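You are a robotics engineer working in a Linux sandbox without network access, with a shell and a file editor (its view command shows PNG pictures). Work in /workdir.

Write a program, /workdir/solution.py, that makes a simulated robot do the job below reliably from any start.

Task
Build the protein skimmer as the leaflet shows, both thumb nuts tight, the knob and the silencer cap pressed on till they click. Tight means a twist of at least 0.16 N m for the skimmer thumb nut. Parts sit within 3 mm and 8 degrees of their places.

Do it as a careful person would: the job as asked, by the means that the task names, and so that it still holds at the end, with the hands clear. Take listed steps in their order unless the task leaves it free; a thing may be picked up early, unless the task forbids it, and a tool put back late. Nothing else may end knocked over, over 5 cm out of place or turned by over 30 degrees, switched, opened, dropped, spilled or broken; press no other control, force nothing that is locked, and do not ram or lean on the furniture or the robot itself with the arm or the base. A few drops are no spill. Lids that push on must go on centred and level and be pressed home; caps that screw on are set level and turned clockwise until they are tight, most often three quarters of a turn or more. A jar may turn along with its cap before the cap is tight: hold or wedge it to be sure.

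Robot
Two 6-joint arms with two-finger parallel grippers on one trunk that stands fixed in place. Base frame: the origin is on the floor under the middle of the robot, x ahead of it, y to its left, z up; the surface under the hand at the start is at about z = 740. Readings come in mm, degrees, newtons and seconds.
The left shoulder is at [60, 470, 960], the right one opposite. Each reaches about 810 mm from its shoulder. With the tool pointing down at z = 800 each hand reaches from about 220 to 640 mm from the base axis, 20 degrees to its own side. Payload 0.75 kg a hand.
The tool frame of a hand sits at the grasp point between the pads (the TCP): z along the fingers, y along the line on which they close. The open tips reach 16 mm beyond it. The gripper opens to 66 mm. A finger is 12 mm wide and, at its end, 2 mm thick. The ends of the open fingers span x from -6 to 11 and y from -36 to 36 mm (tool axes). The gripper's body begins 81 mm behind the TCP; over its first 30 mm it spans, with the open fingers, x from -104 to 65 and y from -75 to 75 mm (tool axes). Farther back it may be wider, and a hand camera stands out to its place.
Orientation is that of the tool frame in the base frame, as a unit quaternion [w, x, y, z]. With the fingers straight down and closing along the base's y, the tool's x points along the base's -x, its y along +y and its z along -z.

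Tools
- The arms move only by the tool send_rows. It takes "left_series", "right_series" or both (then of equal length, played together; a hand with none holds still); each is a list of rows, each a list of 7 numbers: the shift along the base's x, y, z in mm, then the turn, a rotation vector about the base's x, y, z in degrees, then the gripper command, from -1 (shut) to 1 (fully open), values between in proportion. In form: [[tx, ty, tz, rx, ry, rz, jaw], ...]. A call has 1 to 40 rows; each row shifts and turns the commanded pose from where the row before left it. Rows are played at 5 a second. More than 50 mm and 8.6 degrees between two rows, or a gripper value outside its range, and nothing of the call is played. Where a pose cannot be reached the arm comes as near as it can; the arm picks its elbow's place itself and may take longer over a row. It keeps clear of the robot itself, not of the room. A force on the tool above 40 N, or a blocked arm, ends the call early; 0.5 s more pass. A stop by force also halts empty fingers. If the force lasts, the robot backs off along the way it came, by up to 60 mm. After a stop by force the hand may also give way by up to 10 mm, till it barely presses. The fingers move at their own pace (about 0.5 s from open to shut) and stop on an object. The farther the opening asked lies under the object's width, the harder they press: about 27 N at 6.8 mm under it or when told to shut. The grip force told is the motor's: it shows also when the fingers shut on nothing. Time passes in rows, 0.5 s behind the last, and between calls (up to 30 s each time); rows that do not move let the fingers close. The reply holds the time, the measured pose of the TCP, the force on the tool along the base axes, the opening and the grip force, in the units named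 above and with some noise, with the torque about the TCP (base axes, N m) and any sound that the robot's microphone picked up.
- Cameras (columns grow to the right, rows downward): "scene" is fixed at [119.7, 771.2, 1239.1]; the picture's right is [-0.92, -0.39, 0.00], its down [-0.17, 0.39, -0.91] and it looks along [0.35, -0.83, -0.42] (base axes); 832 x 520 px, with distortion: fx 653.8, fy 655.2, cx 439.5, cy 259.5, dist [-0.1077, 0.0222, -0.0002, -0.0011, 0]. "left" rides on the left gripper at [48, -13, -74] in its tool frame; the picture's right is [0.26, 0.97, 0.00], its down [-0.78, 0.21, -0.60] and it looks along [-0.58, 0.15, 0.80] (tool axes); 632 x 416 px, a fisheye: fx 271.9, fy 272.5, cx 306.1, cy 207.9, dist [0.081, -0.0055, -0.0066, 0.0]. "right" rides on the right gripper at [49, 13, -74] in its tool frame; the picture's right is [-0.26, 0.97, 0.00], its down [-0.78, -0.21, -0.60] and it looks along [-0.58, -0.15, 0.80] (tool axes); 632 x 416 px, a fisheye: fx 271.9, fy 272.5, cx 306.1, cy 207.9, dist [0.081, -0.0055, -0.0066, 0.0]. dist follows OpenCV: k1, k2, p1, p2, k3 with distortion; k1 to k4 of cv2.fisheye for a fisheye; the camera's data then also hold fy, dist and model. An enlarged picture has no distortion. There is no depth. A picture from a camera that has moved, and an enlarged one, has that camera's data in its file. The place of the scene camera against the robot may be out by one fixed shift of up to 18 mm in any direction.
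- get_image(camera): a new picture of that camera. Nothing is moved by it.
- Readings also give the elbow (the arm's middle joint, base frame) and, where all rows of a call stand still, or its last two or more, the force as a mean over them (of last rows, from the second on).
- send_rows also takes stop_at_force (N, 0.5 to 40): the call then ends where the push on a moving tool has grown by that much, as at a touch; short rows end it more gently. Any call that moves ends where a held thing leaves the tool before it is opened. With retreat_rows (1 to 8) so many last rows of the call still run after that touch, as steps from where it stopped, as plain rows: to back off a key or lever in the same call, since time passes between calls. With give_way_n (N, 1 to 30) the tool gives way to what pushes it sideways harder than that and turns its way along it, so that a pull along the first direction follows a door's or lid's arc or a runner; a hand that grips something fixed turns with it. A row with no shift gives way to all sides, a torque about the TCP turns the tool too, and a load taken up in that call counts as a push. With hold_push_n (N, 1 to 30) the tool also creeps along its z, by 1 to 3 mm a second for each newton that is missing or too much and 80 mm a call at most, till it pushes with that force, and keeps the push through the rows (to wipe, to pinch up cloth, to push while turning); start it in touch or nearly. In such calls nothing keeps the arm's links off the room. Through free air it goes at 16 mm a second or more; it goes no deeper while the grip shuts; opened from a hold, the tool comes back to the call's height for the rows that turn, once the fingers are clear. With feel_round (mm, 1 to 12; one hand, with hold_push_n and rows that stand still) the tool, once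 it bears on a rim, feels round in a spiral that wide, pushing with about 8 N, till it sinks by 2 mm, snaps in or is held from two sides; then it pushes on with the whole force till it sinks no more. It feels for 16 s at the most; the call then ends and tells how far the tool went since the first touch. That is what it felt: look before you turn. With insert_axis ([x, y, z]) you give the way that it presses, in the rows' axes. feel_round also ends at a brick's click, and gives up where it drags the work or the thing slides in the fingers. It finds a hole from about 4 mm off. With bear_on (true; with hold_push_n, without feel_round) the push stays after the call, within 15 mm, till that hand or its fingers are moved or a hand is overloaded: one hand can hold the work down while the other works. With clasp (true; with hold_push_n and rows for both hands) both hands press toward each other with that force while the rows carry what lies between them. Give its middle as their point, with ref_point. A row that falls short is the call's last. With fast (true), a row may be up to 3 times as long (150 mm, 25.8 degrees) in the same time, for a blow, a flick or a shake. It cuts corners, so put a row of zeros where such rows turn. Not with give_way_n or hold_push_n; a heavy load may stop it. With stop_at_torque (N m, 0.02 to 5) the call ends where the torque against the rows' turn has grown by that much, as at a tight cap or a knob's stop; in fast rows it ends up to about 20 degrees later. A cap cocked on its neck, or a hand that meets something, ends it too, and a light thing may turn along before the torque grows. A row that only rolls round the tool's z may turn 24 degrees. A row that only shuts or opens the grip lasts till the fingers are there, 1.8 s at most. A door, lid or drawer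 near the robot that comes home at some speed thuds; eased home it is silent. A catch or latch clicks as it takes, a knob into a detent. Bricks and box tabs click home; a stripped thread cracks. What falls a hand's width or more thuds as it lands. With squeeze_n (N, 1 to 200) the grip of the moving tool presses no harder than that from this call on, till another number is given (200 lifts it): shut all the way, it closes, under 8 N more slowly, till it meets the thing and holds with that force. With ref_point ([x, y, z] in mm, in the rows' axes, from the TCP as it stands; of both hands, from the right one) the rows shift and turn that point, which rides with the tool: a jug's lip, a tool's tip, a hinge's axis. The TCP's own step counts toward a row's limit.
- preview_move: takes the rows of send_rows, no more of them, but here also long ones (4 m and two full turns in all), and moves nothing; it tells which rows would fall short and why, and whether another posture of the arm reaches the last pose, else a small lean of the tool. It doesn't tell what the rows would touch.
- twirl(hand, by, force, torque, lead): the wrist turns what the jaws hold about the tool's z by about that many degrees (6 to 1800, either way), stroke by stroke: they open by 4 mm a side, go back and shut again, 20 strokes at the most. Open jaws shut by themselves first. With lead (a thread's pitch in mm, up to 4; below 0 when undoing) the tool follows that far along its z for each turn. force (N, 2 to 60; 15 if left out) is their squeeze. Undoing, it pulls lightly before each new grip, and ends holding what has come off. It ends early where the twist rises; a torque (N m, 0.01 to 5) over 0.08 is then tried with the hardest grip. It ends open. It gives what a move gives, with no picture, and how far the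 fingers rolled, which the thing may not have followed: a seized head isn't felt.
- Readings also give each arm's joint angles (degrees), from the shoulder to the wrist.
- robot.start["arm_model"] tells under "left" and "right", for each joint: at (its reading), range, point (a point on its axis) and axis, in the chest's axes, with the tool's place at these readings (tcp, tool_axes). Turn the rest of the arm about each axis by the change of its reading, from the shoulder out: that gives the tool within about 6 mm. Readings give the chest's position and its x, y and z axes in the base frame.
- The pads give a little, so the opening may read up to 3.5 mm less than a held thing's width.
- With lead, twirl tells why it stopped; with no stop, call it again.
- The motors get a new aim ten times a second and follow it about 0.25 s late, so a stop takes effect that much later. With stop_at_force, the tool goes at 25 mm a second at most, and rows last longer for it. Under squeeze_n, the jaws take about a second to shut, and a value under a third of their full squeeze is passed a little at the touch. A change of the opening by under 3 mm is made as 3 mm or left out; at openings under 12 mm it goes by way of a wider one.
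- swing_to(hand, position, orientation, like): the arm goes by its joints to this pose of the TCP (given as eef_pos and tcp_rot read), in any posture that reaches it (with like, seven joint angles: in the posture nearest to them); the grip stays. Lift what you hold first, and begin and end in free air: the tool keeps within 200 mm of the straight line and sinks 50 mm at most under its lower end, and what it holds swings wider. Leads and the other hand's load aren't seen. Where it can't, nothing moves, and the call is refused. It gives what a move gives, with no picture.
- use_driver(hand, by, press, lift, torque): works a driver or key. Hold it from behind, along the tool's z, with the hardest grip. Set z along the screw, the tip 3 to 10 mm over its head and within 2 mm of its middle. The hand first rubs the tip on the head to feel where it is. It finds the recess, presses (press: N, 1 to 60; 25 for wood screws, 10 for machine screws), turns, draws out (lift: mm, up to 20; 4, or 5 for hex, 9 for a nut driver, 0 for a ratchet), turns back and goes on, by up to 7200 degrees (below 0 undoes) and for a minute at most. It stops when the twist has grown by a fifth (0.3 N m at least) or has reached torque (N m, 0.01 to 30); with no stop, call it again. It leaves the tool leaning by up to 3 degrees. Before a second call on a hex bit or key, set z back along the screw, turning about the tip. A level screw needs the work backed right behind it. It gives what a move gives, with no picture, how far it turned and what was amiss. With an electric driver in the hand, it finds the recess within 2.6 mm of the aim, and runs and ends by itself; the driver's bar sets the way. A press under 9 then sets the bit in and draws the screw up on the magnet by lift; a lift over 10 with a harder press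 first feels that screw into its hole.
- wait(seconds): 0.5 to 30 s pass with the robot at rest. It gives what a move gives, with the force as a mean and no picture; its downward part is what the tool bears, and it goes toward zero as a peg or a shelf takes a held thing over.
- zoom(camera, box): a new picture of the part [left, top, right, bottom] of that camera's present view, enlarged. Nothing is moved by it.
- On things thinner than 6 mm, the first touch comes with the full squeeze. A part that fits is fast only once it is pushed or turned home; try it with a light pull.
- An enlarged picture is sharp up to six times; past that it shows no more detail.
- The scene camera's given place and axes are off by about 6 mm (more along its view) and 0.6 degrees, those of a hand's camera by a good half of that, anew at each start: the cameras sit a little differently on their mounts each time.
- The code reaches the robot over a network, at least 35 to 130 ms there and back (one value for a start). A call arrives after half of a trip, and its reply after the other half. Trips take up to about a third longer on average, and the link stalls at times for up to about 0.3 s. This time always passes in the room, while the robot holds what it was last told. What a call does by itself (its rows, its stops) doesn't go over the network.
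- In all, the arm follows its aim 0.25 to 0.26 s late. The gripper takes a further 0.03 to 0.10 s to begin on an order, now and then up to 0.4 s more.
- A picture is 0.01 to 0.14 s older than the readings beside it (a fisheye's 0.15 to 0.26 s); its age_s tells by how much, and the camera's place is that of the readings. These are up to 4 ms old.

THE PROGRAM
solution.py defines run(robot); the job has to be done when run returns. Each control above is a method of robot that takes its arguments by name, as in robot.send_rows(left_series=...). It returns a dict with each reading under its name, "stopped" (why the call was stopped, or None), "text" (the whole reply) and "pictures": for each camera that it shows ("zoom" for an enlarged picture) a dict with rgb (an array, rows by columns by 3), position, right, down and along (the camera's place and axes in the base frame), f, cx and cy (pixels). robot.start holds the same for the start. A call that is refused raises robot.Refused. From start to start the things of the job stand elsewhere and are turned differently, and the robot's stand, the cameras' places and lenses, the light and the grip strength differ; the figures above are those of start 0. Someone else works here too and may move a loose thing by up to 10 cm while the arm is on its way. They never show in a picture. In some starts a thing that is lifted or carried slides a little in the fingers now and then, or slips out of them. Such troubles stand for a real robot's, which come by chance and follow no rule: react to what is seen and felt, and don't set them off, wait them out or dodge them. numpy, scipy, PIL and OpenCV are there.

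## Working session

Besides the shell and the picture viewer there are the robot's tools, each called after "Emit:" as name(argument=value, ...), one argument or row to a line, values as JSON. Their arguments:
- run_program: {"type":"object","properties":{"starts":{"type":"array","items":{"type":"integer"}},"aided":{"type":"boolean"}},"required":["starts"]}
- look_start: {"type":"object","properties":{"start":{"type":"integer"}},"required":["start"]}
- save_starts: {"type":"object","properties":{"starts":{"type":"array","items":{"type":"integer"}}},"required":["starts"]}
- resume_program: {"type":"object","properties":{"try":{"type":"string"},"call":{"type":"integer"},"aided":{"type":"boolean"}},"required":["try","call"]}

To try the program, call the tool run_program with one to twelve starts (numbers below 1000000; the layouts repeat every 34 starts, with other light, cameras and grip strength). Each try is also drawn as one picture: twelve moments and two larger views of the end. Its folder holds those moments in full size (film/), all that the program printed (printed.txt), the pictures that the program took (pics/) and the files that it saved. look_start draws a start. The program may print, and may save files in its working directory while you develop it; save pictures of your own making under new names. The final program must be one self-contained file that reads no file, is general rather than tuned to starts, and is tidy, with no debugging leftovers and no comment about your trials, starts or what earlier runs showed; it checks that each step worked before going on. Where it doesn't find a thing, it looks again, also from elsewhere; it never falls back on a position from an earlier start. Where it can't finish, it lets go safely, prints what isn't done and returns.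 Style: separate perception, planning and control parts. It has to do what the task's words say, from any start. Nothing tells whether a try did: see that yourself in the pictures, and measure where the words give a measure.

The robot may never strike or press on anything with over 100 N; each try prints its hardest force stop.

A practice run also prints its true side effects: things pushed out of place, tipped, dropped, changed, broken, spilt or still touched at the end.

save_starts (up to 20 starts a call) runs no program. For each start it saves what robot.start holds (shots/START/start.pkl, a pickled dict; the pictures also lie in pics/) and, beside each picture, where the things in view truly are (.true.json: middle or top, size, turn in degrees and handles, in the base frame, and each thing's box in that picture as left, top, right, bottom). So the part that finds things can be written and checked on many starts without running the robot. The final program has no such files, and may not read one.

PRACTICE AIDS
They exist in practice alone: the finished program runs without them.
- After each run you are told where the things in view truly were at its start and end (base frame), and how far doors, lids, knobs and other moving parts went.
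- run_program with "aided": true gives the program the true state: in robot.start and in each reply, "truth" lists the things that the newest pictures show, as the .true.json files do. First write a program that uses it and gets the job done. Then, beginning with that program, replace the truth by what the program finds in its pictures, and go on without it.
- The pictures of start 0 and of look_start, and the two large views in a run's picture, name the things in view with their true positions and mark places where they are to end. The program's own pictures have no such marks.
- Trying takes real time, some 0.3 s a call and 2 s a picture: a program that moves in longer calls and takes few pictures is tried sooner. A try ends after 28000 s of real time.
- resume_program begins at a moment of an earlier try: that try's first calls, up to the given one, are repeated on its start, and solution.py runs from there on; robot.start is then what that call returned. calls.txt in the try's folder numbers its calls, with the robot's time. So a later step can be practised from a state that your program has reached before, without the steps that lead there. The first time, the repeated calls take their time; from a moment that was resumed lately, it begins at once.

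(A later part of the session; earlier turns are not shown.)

View /tmp/m.png

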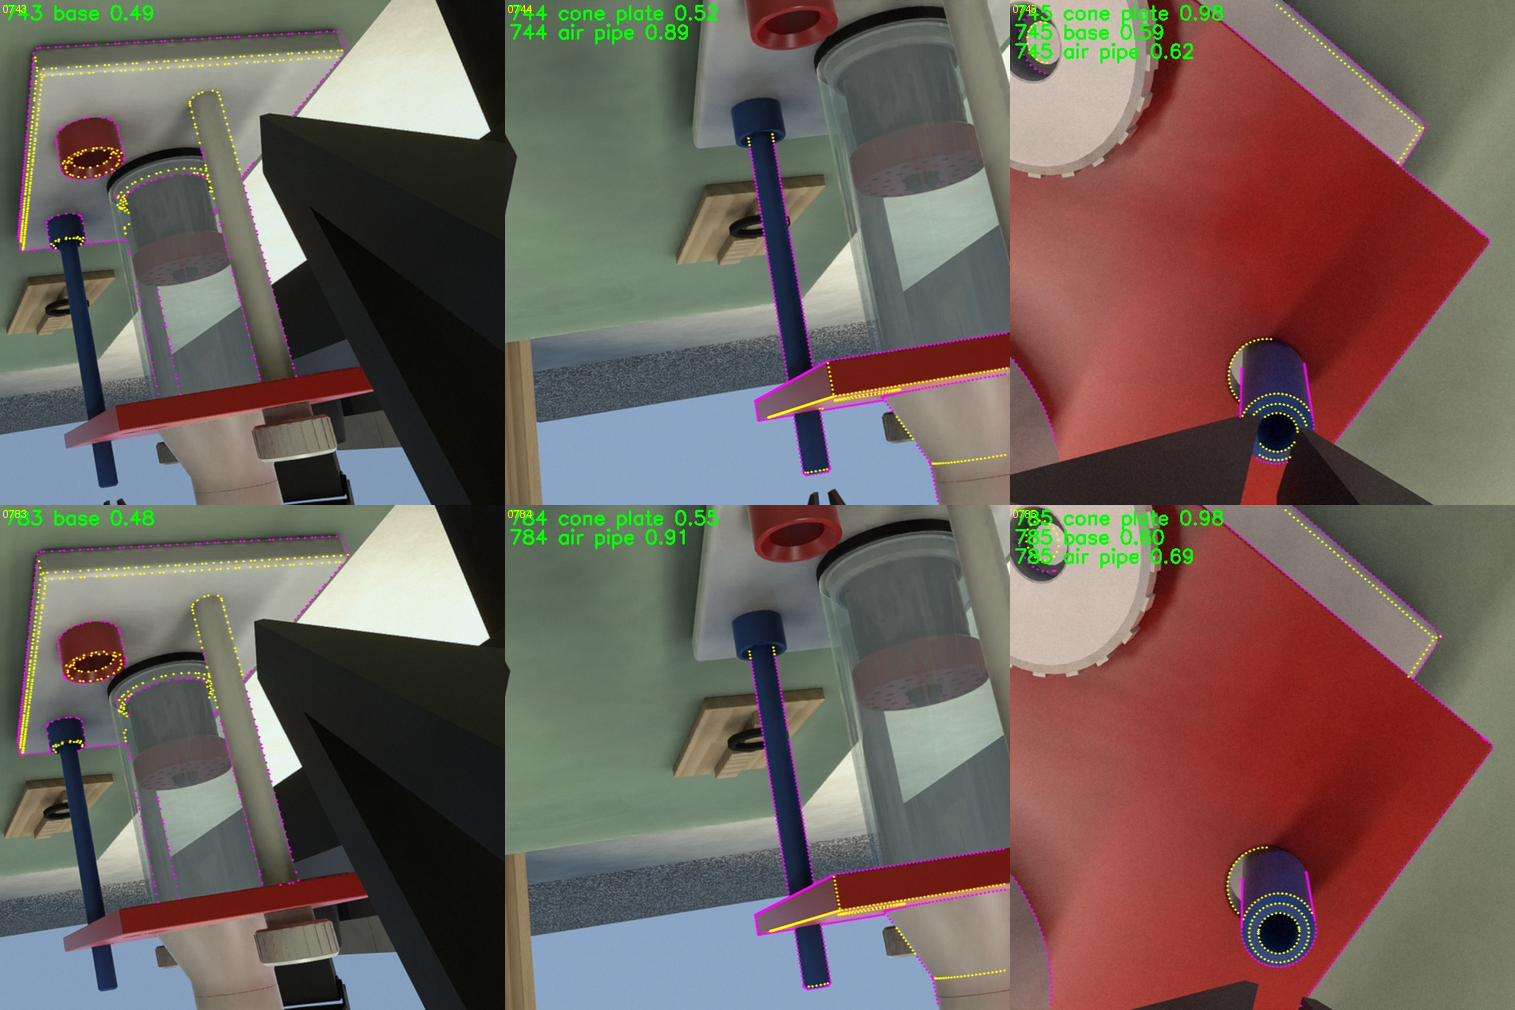

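```bash
cd /workdir; wc -l src/*.py exp/*.py; ls tools
```

```text
   173 src/a_geom.py
   164 src/b_shape.py
   139 src/c_parts.py
   275 src/d_edges.py
   134 src/e_world.py
   173 src/f_eyes.py
   132 src/f_find.py
   173 src/g_arm.py
   332 src/h_plan.py
   352 src/j_work.py
   251 src/k_job.py
    85 exp/common.py
    17 exp/e1.py
     9 exp/e10.py
    22 exp/e11.py
    18 exp/e12.py
    23 exp/e2.py
    32 exp/e3.py
    20 exp/e4.py
    21 exp/e5.py
    20 exp/e6.py
    33 exp/e7.py
    28 exp/e8.py
    19 exp/e9.py
     5 exp/full.py
     6 exp/r.py
     4 exp/r2.py
  2660 total
bundle.py
calib.pkl
drift.py
drift2.py
drift3.py
dry.py
ed.py
f.sh
g1.py
g2.py
g3.py
g4.py
l.sh
layouts.py
lib.py
mk.sh
mont.py
mv.py
plot.py
prof.py
rs.sh
sag.py
sum.py
sv.py
tr.py
views.pkl
```

```bash
cd /workdir; cat src/k_job.py
```

```text
# ======================================================================
# Control: looking round
# ======================================================================

FINDING_ORDER = ("seal board", "pipe stand", "cone plate", "cup lid", "bubble plate", "collection cup", "pump", "knob",
                 "silencer cap", "first nut", "second nut", "silencer", "foam", "large seal", "small seal", "body tube",
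                 "neck tube")
SURVEYS = ([(360, 450), (600, 450), (480, 360), (600, 270), (600, 90), (480, 180), (360, 90), (360, 270)],
           [(330, 360), (480, 520), (680, 380), (480, 270), (640, 180), (480, 40), (330, 0), (330, 180)])
VANTAGES = ((390, 0, 0), (330, 0.7, -1), (330, -0.6, 1), (360, 0.35, 0.8), (360, -0.3, -0.8))


class Scout:
    """Takes the hands' cameras to where they find things."""

    def __init__(self, world, hands):
        self.world, self.hands, self.estimate = world, hands, world.estimate

    def overlook(self, arm, point, vantage):
        """Brings a camera over a point, if that can be done."""
        distance, around, roll = vantage
        q = overlook(arm, point, distance, around * arm.sign, roll * arm.sign)
        if q is None:
            return False
        if not any(self.world.holder(thing) is arm for thing in self.world.located()):
            arm.opening = Arm.OPEN
        try:
            self.hands.travel(arm, arm.pose_at(q))
        except Trouble:
            return False
        return True

    def cameras_over(self, point, most=3):
        """One after the other, cameras that have just been brought over a point."""
        arms = sorted(self.world.arms, key=lambda arm: norm(point - arm.origin))
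        visits = (self.world.eyes[arm] for arm in arms for vantage in VANTAGES if self.overlook(arm, point, vantage))
        return itertools.islice(visits, most)

    def view(self, camera, point, half):
        return View(camera, self.world.picture(camera, point + lattice((-half, half), (-half, half), [0])))

    def calibrate(self):
        """Finds the base, and learns the errors of both arms by looking at it from several sides."""
        base, middle = self.world.things["base"], np.array([480, 0, TABLE_Z])
        for arm in self.world.arms:
            arm.anchor()
        for arm in self.world.arms:
            self.hands.go_home(arm)
            self.world.look_at_fingers(arm)
        if not any(self.find_base(camera, self.view(camera, middle, 200)) for camera in self.cameras_over(middle, 8)):
            raise Trouble("the base is not found")
        for arm in self.world.arms:
            sightings = (vantage for vantage in VANTAGES if self.overlook(arm, base.T[:3, 3] + 50 * EZ, vantage)
                         and self.world.look(self.world.eyes[arm], base, least=0.4))
            if len(list(itertools.islice(sightings, 4))) < 2:
                raise Trouble(f"the {arm.side} camera does not make out the base")
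            self.hands.go_home(arm)
            log('offsets', arm.joints.offsets / DEG)  #D

    def find_base(self, camera, view):
        """Locates the base with a camera whose errors are not known yet."""
        base, fits = self.world.things["base"], []
        for _, T in Chart(self.world, [view]).guesses(base):
            self.estimate.put(base.frame, None, T, base.standing_spread(15))
            fits.append((self.world.fit(camera, view.picture, base.solids, base.frame), T))
        fit, T = max(fits, key=lambda entry: entry[0].quality, default=(None, None))
        if fit and fit.quality > 0.42:
            self.estimate.put(base.frame, None, T, base.standing_spread(60))
            self.world.accept(camera, fit, base.frame)
            base.located = True
        return base.located

    def missing(self):
        return [thing.name for thing in self.world.things.values() if not thing.located]

    def find_missing(self, views):
        """Locates what some views show of the missing things; gives whether none is missing now."""
        for name in FINDING_ORDER:
            if not self.world.things[name].located:
                Chart(self.world, views).find(self.world.things[name])
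        return not self.missing()

    def survey(self):
        """Looks over the whole table, if need be twice, till nothing is missing."""
        views = []
        for points, vantage in zip(SURVEYS, VANTAGES[::3]):
            for arm in self.world.arms:
                for point in np.array([(x, y * arm.sign, TABLE_Z) for x, y in points]):
                    if self.overlook(arm, point, vantage):
                        views.append(self.view(self.world.eyes[arm], point, 165))
            self.world.table = Chart(self.world, views).table()
            if self.find_missing(views):
                return
        raise Trouble(f"not found: {', '.join(self.missing())}")

    def sees(self, thing):
        """Whether a thing shows about where it is thought to be."""
        return any(self.world.look(camera, thing, least=0.36 if thing.glassy else 0.45)
                   for camera in self.cameras_over(thing.T[:3, 3], 2))

    def check_skimmer(self):
        """Locates the base anew with all that is on it; it may have been moved."""
        base, plate = self.world.things["base"], self.world.things["cone plate"]
        mark = plate if plate.frame.parent is base.frame else base
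        self.estimate.loosen(base.frame, spreads(35, 0, 0, 10))
        around = base.T[:3, 3] + lattice((-170, 170), (-170, 170), [40])
        if not any(self.world.look(camera, mark, around=around, least=0.4) for camera in self.cameras_over(mark.T[:3, 3], 5)):
            raise Trouble("the skimmer is not found")
        self.world.jostle(base, 5)

    def search(self, thing):
        """Looks for a thing round where it last was, and then everywhere."""
        thing.located, point = False, np.array([*thing.T[:2, 3], TABLE_Z])
        views = []
        for camera in self.cameras_over(point):
            views.append(self.view(camera, point, 165))
            if self.find_missing(views):
                return
        self.survey()


# ======================================================================
# The job
# ======================================================================

class Job:
    ATTEMPTS = 12

    def __init__(self, world):
        self.world, self.things = world, world.things
        self.planner = Planner(world)
        self.hands = Hands(world, self.planner)
        self.scout = Scout(world, self.hands)
        self.carry = None

    def run(self):
        self.scout.calibrate()
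        self.scout.survey()
        checkpoint(self.world, 'surveyed')  #D
        self.make_room()
        self.build(LEAFLET)

    def build(self, steps):
        self.planner.reserved = [(self.things["base"], self.things["base"].T)]
        for step in steps:
            checkpoint(self.world, '%d %s' % (LEAFLET.index(step), step.part))  #D
            if step.part == "first nut":
                self.pair_nuts()
            self.insist(self.things[step.part], lambda: self.advance(step))
        checkpoint(self.world, 'end')  #D

    def insist(self, thing, advance):
        """Repeats the next thing to do for a part till it is done, and sets right what goes wrong on the way."""
        upset = False
        for _ in range(self.ATTEMPTS):
            try:
                if upset:
                    self.recover(thing)
                    upset = False
                if advance():
                    return
            except Trouble as trouble:
                print(f"{trouble}; looking again")
                log('TROUBLE', trouble)  #D
                upset = True
        raise Trouble(f"the {thing.name} could not be put in its place")

    def recover(self, thing):
        arm = self.world.holder(thing)
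        if arm and not grips(arm, thing):
            self.world.estimate.attach(thing.frame, None)
            thing.located, arm = False, None
        for each in self.world.arms:
            self.hands.back_off(each)
        if arm:
            self.world.slipped(arm, thing, 4)
        if not self.world.holder(self.things["base"]):
            self.scout.check_skimmer()
        if not arm:
            self.world.jostle(thing, 20)
            if not thing.located or not self.scout.sees(thing):
                self.scout.search(thing)

    def take(self, thing, carry):
        if carry.arm is None:
            raise Trouble(f"no hand can carry the {thing.name}")
        self.carry = carry
        self.hands.pick(thing, carry)

    def shift(self, thing, plan):
        """Carries a part to another place on the table."""
        if not self.world.holder(thing):
            self.take(thing, plan())
        self.hands.set_down(thing, self.carry)
        return True

    def make_room(self):
        """Brings the base to where both hands work well, after clearing loose parts from there."""
        base, place = self.things["base"], self.planner.work_place()
        if place is None:
            raise Trouble("there is no place for the base within reach")
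        log('place', place[:2, 3], '%.0f' % (yaw_of(place) / DEG), 'from', base.T[:2, 3], '%.0f' % (yaw_of(base.T) / DEG))  #D
        self.planner.reserved = [(base, place)]
        for thing in self.planner.in_the_way(place):
            self.insist(thing, lambda: self.shift(thing, lambda: self.planner.aside(thing)))
        if norm(twist_between(base.T, place) / spreads(8, 8, 5, 5)) > 1:
            self.insist(base, lambda: self.shift(base, lambda: self.planner.carry(base, base.T, place)))

    def pair_nuts(self):
        """Gives each stud the nut that lies on its side."""
        first, second = self.things["first nut"], self.things["second nut"]
        a, b = apply(self.things["base"].T, [step.seat for step in LEAFLET if step.finish == "screw"])
        if (a - b)[1] * (first.T - second.T)[1, 3] < 0:
            first.name, second.name = second.name, first.name
            self.things.update({nut.name: nut for nut in (first, second)})

    def advance(self, step):
        """Does what a part needs next; gives True once it is seen to sit fast in its place."""
        part, host = self.things[step.part], self.things[step.host]
        level, height, tilt = misfit(part, host.T @ pose(step.seat))
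        centred = level < 2.8 and tilt < (20 if step.finish == "slip on" else 7)
        if part.frame.parent is not host.frame or not (centred or lodged(part, host.T @ pose(step.seat), step)):
            self.bring(step)
        elif step.finish == "screw":
            if part.secured:
                return True
            self.hands.screw(step)
        elif not part.secured or height > np.clip(1 + 0.4 * part.pushes, 1.4, 2.7) or tilt > 6:
            self.hands.push(step)
        else:
            return True
        return False

    def bring(self, step):
        """Takes a part from where it is to its seat, passing it on over the table where one grasp will not do."""
        part = self.things[step.part]
        while not self.world.holder(part):
            low = step.gates[0] - 2 if step.finish == "slip on" else 0
            goal = raised(self.things[step.host].T @ pose(step.seat), low)
            route = self.planner.route(part, goal, step.gates[0] + HOVER - low, [0] if step.finish == "screw" else LEANS)
            self.take(part, route[0] if route else Carry())
            if len(route) > 1:
                self.insist(part, lambda: self.shift(part, lambda: self.planner.aside(part)))
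        self.hands.fit(step, self.carry)

    def park(self):
        for arm in self.world.arms:
            self.hands.back_off(arm)
            self.hands.go(arm, home_posture(arm))
```

```bash
cd /workdir; cat src/j_work.py
```

```text
# ======================================================================
# Control: taking parts, fitting them and pressing them home
# ======================================================================

HOVER, PECKS = 14.0, 14
FORCES = {"set": (5, 15), "slip on": (20, 25), "press": (25, 30), "click": (30, 30)}
STROKE, TIGHT = 156 * DEG, 0.18


def misfit(part, goal):
    """How far a part is from a pose: sideways and upward in mm, and its tilt in degrees."""
    offset = apply(inv(goal), part.T[:3, 3])
    turn = 0 if part.round else abs(wrap(yaw_of(part.T) - yaw_of(goal)))
    return norm(offset[:2]) + 50 * turn, offset[2], angle_between(part.T[:3, 2], goal[:3, 2]) / DEG


def lodged(part, seat, step):
    """Whether a part lies so deep that it must be in its last gate."""
    level, height, _ = misfit(part, seat)
    return level < 6 and -5 < height < step.gates[-1] - 2


def grips(arm, thing):
    """Whether the fingers stand as far apart as they do on a part."""
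    width = GRIPS[thing.kind].width
    return max(width - (8 if thing.kind == "foam" else 4.5), 1.5) < arm.width < width + 1.5


def round_about(T):
    """Poses that the tool passes when it rolls once round."""
    return [spun(T, angle) for angle in SPINS[::3]]


def turn_path(arm, centre, angle):
    """Joint angles that take the tool clockwise round an upright axis."""
    axis, angles = pose(centre), np.linspace(0, angle, int(angle / (8 * DEG)) + 2)[1:]
    path = [arm.solve(spun(axis, -a) @ inv(axis) @ arm.T, limits=False) for a in angles]
    if any(q is None for q in path):
        raise Trouble(f"the {arm.side} arm cannot reach round the nut")
    return path


class Hands:
    def __init__(self, world, planner):
        self.world, self.planner, self.estimate = world, planner, world.estimate

    def go(self, arm, q):
        """Goes to a posture, if there is a free way."""
        stations = None if q is None else self.planner.way(arm, q)
        if stations is not None:
            arm.swing(*stations)
        return stations is not None

    def go_home(self, arm):
        if not self.go(arm, home_posture(arm)):
            raise Trouble(f"the {arm.side} arm finds no free way back")

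    def travel(self, arm, T, *later):
        """Goes to a pose, first sending the other arm home if it is in the way there or at some later poses."""
        q = arm.solve(T, limits=False)
        if self.planner.crowded(arm, [T, *later]) or not self.go(arm, q):
            self.go_home(self.world.other(arm))
            if not self.go(arm, q):
                raise Trouble(f"the {arm.side} arm finds no free way")

    def watch(self, arm, point, radius, *poses):
        """The cameras for work at a point, after the free hand has gone where it sees that point."""
        other = self.world.other(arm)
        postures = [q for q in (arm.angles, *(arm.solve(T, limits=False) for T in poses)) if q is not None]
        other.opening = Arm.OPEN
        for q in self.planner.viewpoints(other, point, postures, hidden_by=arm.bodies(arm.angles, arm.width), radius=radius)[:3]:
            if self.go(other, q):
                return [self.world.eyes[arm], self.world.eyes[other]]
        if not self.go(other, home_posture(other)) and self.planner.crowded(arm, poses):
            raise Trouble(f"the {other.side} arm is in the way")
        return [self.world.eyes[arm]]

    def back_off(self, arm):
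        """Lifts a hand, with what it holds, straight up till it is above all that stands near."""
        held = [thing for thing in self.world.located() if self.world.holder(thing) is arm]
        arm.relax()
        if not held and arm.width > arm.opening + 2:
            arm.grip(min(arm.width + 10, Arm.OPEN))
        lowest = min([apply(arm.T, PADS)] + [thing.T[:3, 3] for thing in held], key=lambda point: point[2])
        near = Obstacles.of_things(self.planner.standing()).near(lowest, 45).points
        rise = max(near[:, 2].max(initial=TABLE_Z + 40) + 20 - lowest[2], 10)
        arm.follow(climb(arm.angles, forward(arm.angles)[2, 3] + rise, 8))

    def pick(self, thing, carry):
        arm, grip = carry.arm, GRIPS[thing.kind]
        log('pick', thing.name, arm.side, 'lean %.0f cost %.1f' % (math.degrees(math.atan2(-carry.grasp[2, 0], -carry.grasp[2, 2])), carry.cost))  #D
        self.reach(arm, thing, carry.grasp, open_width(thing))
        self.close_on(arm, thing)
        self.estimate.attach(thing.frame, arm.tool)
        self.estimate.loosen(thing.frame, spreads(0.8, 0.5, 1.5, 1.5), arm.T @ pose(PADS))
        arm.move(raised(arm.T, grip.lift), 7)

    def close_on(self, arm, thing):
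        grip = GRIPS[thing.kind]
        arm.grip(max(grip.width - grip.pinch, 0))
        log('  width', arm.width)  #D
        if not grips(arm, thing):
            raise Trouble(f"the {thing.name} is not between the fingers")

    def reach(self, arm, thing, G, opening):
        """Makes sure from above that a part is where it should be, and lowers the fingers to a pose in its axes."""
        above = approach_height(thing, thing.T, thing.T @ G)
        arm.opening = max(opening, 45)
        self.travel(arm, raised(thing.T @ G, above), thing.T @ G)
        self.world.jostle(thing, 5)
        if not self.world.look(self.world.eyes[arm], thing):
            raise Trouble(f"the {thing.name} is not where it was")
        arm.opening = opening
        arm.move(raised(thing.T @ G, above - 17), 6)
        arm.settle(raised(thing.T @ G, above - 17), 1.5, 3)
        arm.move(thing.T @ G, 8)
        arm.settle(thing.T @ G, 0.7, 0.4 if GRIPS[thing.kind].wall else 0.8)
        log('  at', twist_between(thing.T @ G, arm.T) / U6)  #D
        if norm(twist_between(thing.T @ G, arm.T)[:3]) > 3:
            raise Trouble(f"the fingers met something at the {thing.name}")

    def tool_for(self, thing, T, up=0.0):
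        """Where the tool must be for the part that it holds to stand at a pose."""
        return raised(T, up) @ inv(thing.frame.local)

    def measure_held(self, arm, thing, slip):
        self.world.slipped(arm, thing, slip)
        if not grips(arm, thing) or not self.world.look(self.world.eyes[arm], thing):
            raise Trouble(f"the {thing.name} is not seen in the fingers")

    def set_down(self, thing, carry):
        """Stands the held part on the table."""
        arm = carry.arm
        self.measure_held(arm, thing, 1)
        self.travel(arm, self.tool_for(thing, carry.goal, 25), self.tool_for(thing, carry.goal))
        self.measure_held(arm, thing, 1.5)
        arm.move(self.tool_for(thing, carry.goal, 4), 8)
        arm.move(self.tool_for(thing, carry.goal, -1), 2)
        self.release(arm, thing)
        self.estimate.put(thing.frame, None, pose([*thing.T[:2, 3], carry.goal[2, 3]], rot_z(yaw_of(thing.T))),
                          thing.standing_spread(2))
        self.withdraw(arm, thing)
        if not self.world.look(self.world.eyes[arm], thing):
            raise Trouble(f"the {thing.name} does not stand where it was set down")

    def release(self, arm, thing, onto=None):
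        if arm.push > 3:
            arm.relax()
        self.estimate.attach(thing.frame, onto and onto.frame)
        arm.grip(open_width(thing))

    def withdraw(self, arm, thing):
        arm.move(raised(arm.T, max(approach_height(thing, thing.T, arm.T), 25)), 8)

    def measure(self, cameras, part, host, point):
        """Measures a part against the skimmer, from the working hand and from aside."""
        base, plate = self.world.things["base"], self.world.things["cone plate"]
        marks = [plate] * (plate.frame.parent is base.frame and plate not in (part, host)) + [host]
        around = np.vstack([apply(part.T, part.corners), point + lattice((-32, 32), (-32, 32), (-22, 5))])
        seen = []
        for watcher in cameras[1:]:
            seen += self.world.look(watcher, base) if host is base else []
            seen += self.world.look(watcher, *(thing for thing in marks if thing is not base), part, around=around)
        seen += self.world.look(cameras[0], *marks, part, around=around)
        if not set(marks) & set(seen):
            raise Trouble(f"the {host.name} is not seen where it should be")
        if part not in seen:
            raise Trouble(f"the {part.name} is not seen where it should be")

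    def fit(self, step, carry):
        """Brings the held part to its seat, and lets go of it there."""
        arm, part, host = carry.arm, self.world.things[step.part], self.world.things[step.host]
        seat = pose(step.seat, rot_z(part.round * (yaw_of(carry.goal) - yaw_of(host.T))))
        depth = 2.2 if step.finish in ("set", "press") else 0.4

        def tool(up, aside=(0, 0)):
            return self.tool_for(part, host.T @ shifted(seat, [*aside, up]))

        def offset():
            return apply(inv(host.T @ seat), part.T[:3, 3])

        def measure(gate, slip):
            self.world.slipped(arm, part, slip)
            self.world.jostle(host, 1)
            self.measure(cameras, part, host, apply(host.T @ seat, gate * EZ))
            log('  measured', offset(), 'tilt %.1f' % misfit(part, host.T @ seat)[2], 'F', arm.force)  #D

        def inside(gate):
            level, height, tilt = misfit(part, host.T @ seat)
            return level < 1.6 + 0.6 * depth and tilt < 4 and height < gate - depth

        def peck(gate, aside):
            """Comes down on the opening once; gives where the part landed."""
            arm.move(tool(gate + 4, aside), 4)
            arm.settle(tool(gate + 2.5, aside), 0.8, 2, 3)
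            log('  aligned', aside, offset())  #D
            arm.move(tool(gate - 1.5, aside), 1.3)
            landed = offset()[:2]
            log('  landed', offset(), arm.force)  #D
            for push in (1, 6):
                if offset()[2] > gate - depth and norm(offset()[:2] - aside) < 2:
                    arm.move(tool(offset()[2] - 2, aside), 1.0, push=push)
                    log('  pushed', push, offset(), arm.force)  #D
            return landed

        def enter(gate):
            """Pecks where the opening most likely is, till the part is in it."""
            places = lattice(*[np.arange(-3, 3.1, 0.25)] * 2)
            belief, drift = np.exp(-(places ** 2).sum(1) / 1.3), np.zeros(2)
            for count in range(PECKS):
                aside = places[belief.argmax()] - drift
                landed = peck(gate, aside)
                if offset()[2] < gate - depth or count % 2:
                    measure(gate, 0.8)
                if inside(gate):
                    return
                belief *= 1 - 0.8 * np.exp(-((places - landed) ** 2).sum(1) / 1.3)
                drift += (np.clip(landed - aside, -2, 2) - drift) / min(count + 2, 4)
            raise Trouble(f"the {part.name} does not go in")

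        self.measure_held(arm, part, 1)
        self.travel(arm, tool(step.gates[0] + HOVER))
        lowest = step.gates[0] - 3 if step.finish == "slip on" else 0
        later = round_about(tool(0)) if step.finish == "screw" else [tool(lowest)]
        cameras = self.watch(arm, apply(host.T @ seat, step.gates[0] * EZ), part.radius, *later)
        self.world.jostle(host, 3)
        clicks = self.world.clicks()
        try:
            for gate in step.gates:
                self.sink(arm, tool(gate + HOVER), 0, 10, near=5)
                measure(gate, 1.5 if gate == step.gates[0] else 0.5)
                enter(gate)
            if step.finish == "screw":
                self.stroke(arm, part.T[:3, 3])
            elif step.finish != "slip on":
                self.sink(arm, tool(0), 0 if part.kind == "foam" else 5, 15)
        except Trouble as trouble:
            log('  in fit:', trouble)  #D
            if not lodged(part, host.T @ seat, step):
                raise
        self.release(arm, part, host)
        part.secured, part.pushes = step.finish == "set" or (step.finish == "click" and self.world.clicks() > clicks), 0
        self.withdraw(arm, part)
        if step.finish == "slip on":
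            self.estimate.put(part.frame, host.frame, raised(seat, 0.7 * lowest), spreads(0.5, 0.3 * lowest, 3, 0))
        self.world.jostle(part, 6)
        self.measure(cameras, part, host, apply(host.T, step.seat))
        log('FITTED', part.name, offset(), 'tilt %.1f' % misfit(part, host.T @ seat)[2], part.secured)  #D

    def sink(self, arm, T, least, most, near=0.7):
        """Goes down to a pose, pushing harder while it is held back, and ends with the least force or with a click."""
        push, stride, drift, clicks = 0.0, 6.0, np.zeros(2), self.world.clicks()
        for _ in range(40):
            left = arm.T[2, 3] - T[2, 3]
            if self.world.clicks() > clicks or push > most or (left < near + arm.push / 15 and arm.push >= least) or left < -3:
                break
            step = np.clip(left, 0.8, stride)
            arm.move(shifted(T, [*-drift, left - step]), min(2.6, step / 2), push=push)
            drift = np.clip(0.8 * drift + 0.4 * (arm.T - T)[:2, 3], -1.5, 1.5)
            log('  sink', push, arm.T[:3, 3] - T[:3, 3], arm.force)  #D
            if left < 1.5 or arm.T[2, 3] - T[2, 3] > left - 0.5 * step:
                push, stride = push + 5, 2.0
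            else:
                stride = min(2 * stride, 4 if push else 10)
        if arm.push:
            arm.relax()

    def push(self, step):
        """Pushes a part down to its seat with the fingertips."""
        part, host = self.world.things[step.part], self.world.things[step.host]
        seat = pose(step.seat, rot_z(yaw_of(part.T) - yaw_of(host.T)))
        _, arm, G, _ = self.planner.push(part, host.T @ seat)
        if arm is None:
            raise Trouble(f"no hand can push the {part.name}")
        proud = misfit(part, host.T @ seat)[1]
        log('push', part.name, arm.side, 'lean %.0f' % math.degrees(math.atan2(-G[2, 0], -G[2, 2])))  #D
        arm.opening = touch_width(part)
        self.travel(arm, raised(host.T @ seat @ G, proud + 22), host.T @ seat @ G)
        cameras = self.watch(arm, part.T[:3, 3], part.radius, host.T @ seat @ G)
        arm.move(raised(host.T @ seat @ G, proud + 5), 6)
        self.measure(cameras, part, host, part.T[:3, 3])
        arm.settle(raised(host.T @ seat @ G, proud + 2.5), 0.4, 1)
        clicks = self.world.clicks()
        try:
            self.sink(arm, host.T @ seat @ G, *FORCES[step.finish])
        except Stopped as stop:
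            log('  in push:', stop)  #D
            arm.relax()
        pushed_to = (arm.T @ inv(G))[2, 3] - (host.T @ seat)[2, 3]
        part.secured |= self.world.clicks() > clicks if step.finish == "click" else abs(pushed_to) < 3
        part.pushes += 1
        self.estimate.put(part.frame, host.frame, raised(seat, pushed_to), spreads(0.5, 1.5, min(2, 60 / part.height), 0))
        arm.move(raised(host.T @ seat @ G, proud + 24), 8)
        self.world.jostle(part, 5)
        self.measure(cameras, part, host, part.T[:3, 3])
        log('PUSHED', part.name, apply(inv(host.T @ seat), part.T[:3, 3]), 'tilt %.1f' % misfit(part, host.T @ seat)[2], part.secured, 'to %.1f' % pushed_to)  #D

    def stroke(self, arm, stud):
        """Turns a held nut clockwise as far as the wrist goes; gives False if a rising twist stopped it."""
        try:
            arm.follow(turn_path(arm, stud, max(STROKE - arm.angles[5], 0)), push=2, stop_at_torque=0.14)
        except Stopped:
            return False
        return True

    def screw(self, step):
        """Runs a nut down its stud, stroke by stroke, and twists it tight."""
        nut, base = self.world.things[step.part], self.world.things[step.host]

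        def first_grasp(arm):
            return pose(nut.T[:3, 3]) @ grasp(nut, arm.azimuth(nut.T[:3, 3]) + STROKE, 0)

        def grip_anew():
            """Lets go, measures the nut and takes it with the wrist turned back; gives its height over the seat."""
            arm.grip(open_width(nut))
            arm.relax()
            self.estimate.loosen(nut.frame, spreads(0, 1))
            self.world.jostle(base, 10)
            self.measure(cameras, nut, base, nut.T[:3, 3])
            log('  nut', nut.frame.local[:3, 3], base.T[:2, 3], '%.1f' % (yaw_of(base.T) / DEG), np.array(idle))  #D
            arm.swing(arm.solve(first_grasp(arm), limits=False))
            arm.settle(first_grasp(arm), 0.7, 0.8)
            self.close_on(arm, nut)
            return misfit(nut, base.T @ pose(step.seat))[1]

        arm = min(self.world.arms, key=lambda arm: posture_cost(arm.solve(raised(first_grasp(arm), 30))))
        log('screw', nut.name, arm.side)  #D
        arm.opening = open_width(nut)
        self.travel(arm, raised(first_grasp(arm), 30), *round_about(first_grasp(arm)))
        cameras = self.watch(arm, nut.T[:3, 3], nut.radius, *round_about(first_grasp(arm)))
        arm.follow(turn_path(arm, nut.T[:3, 3], 30 * DEG))
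        idle = [arm.torque[2]]
        self.reach(arm, nut, inv(nut.T) @ first_grasp(arm), open_width(nut))
        self.close_on(arm, nut)
        for _ in range(12):
            free = self.stroke(arm, nut.T[:3, 3])
            idle += [arm.torque[2]] * free
            if grip_anew() < 2 and not free:
                twists = []
                while len(twists) < 4 and sum(twist > TIGHT for twist in twists) < 2:
                    arm.follow(turn_path(arm, nut.T[:3, 3], 15 * DEG), push=3)
                    twists.append(arm.torque[2] - np.median(idle))
                log('  twists', np.array(twists), arm.width)  #D
                nut.secured = max(twists) > TIGHT
            if nut.secured:
                break
        arm.grip(open_width(nut))
        self.withdraw(arm, nut)
        self.world.jostle(base, 10)
        self.measure(cameras, nut, base, nut.T[:3, 3])
```

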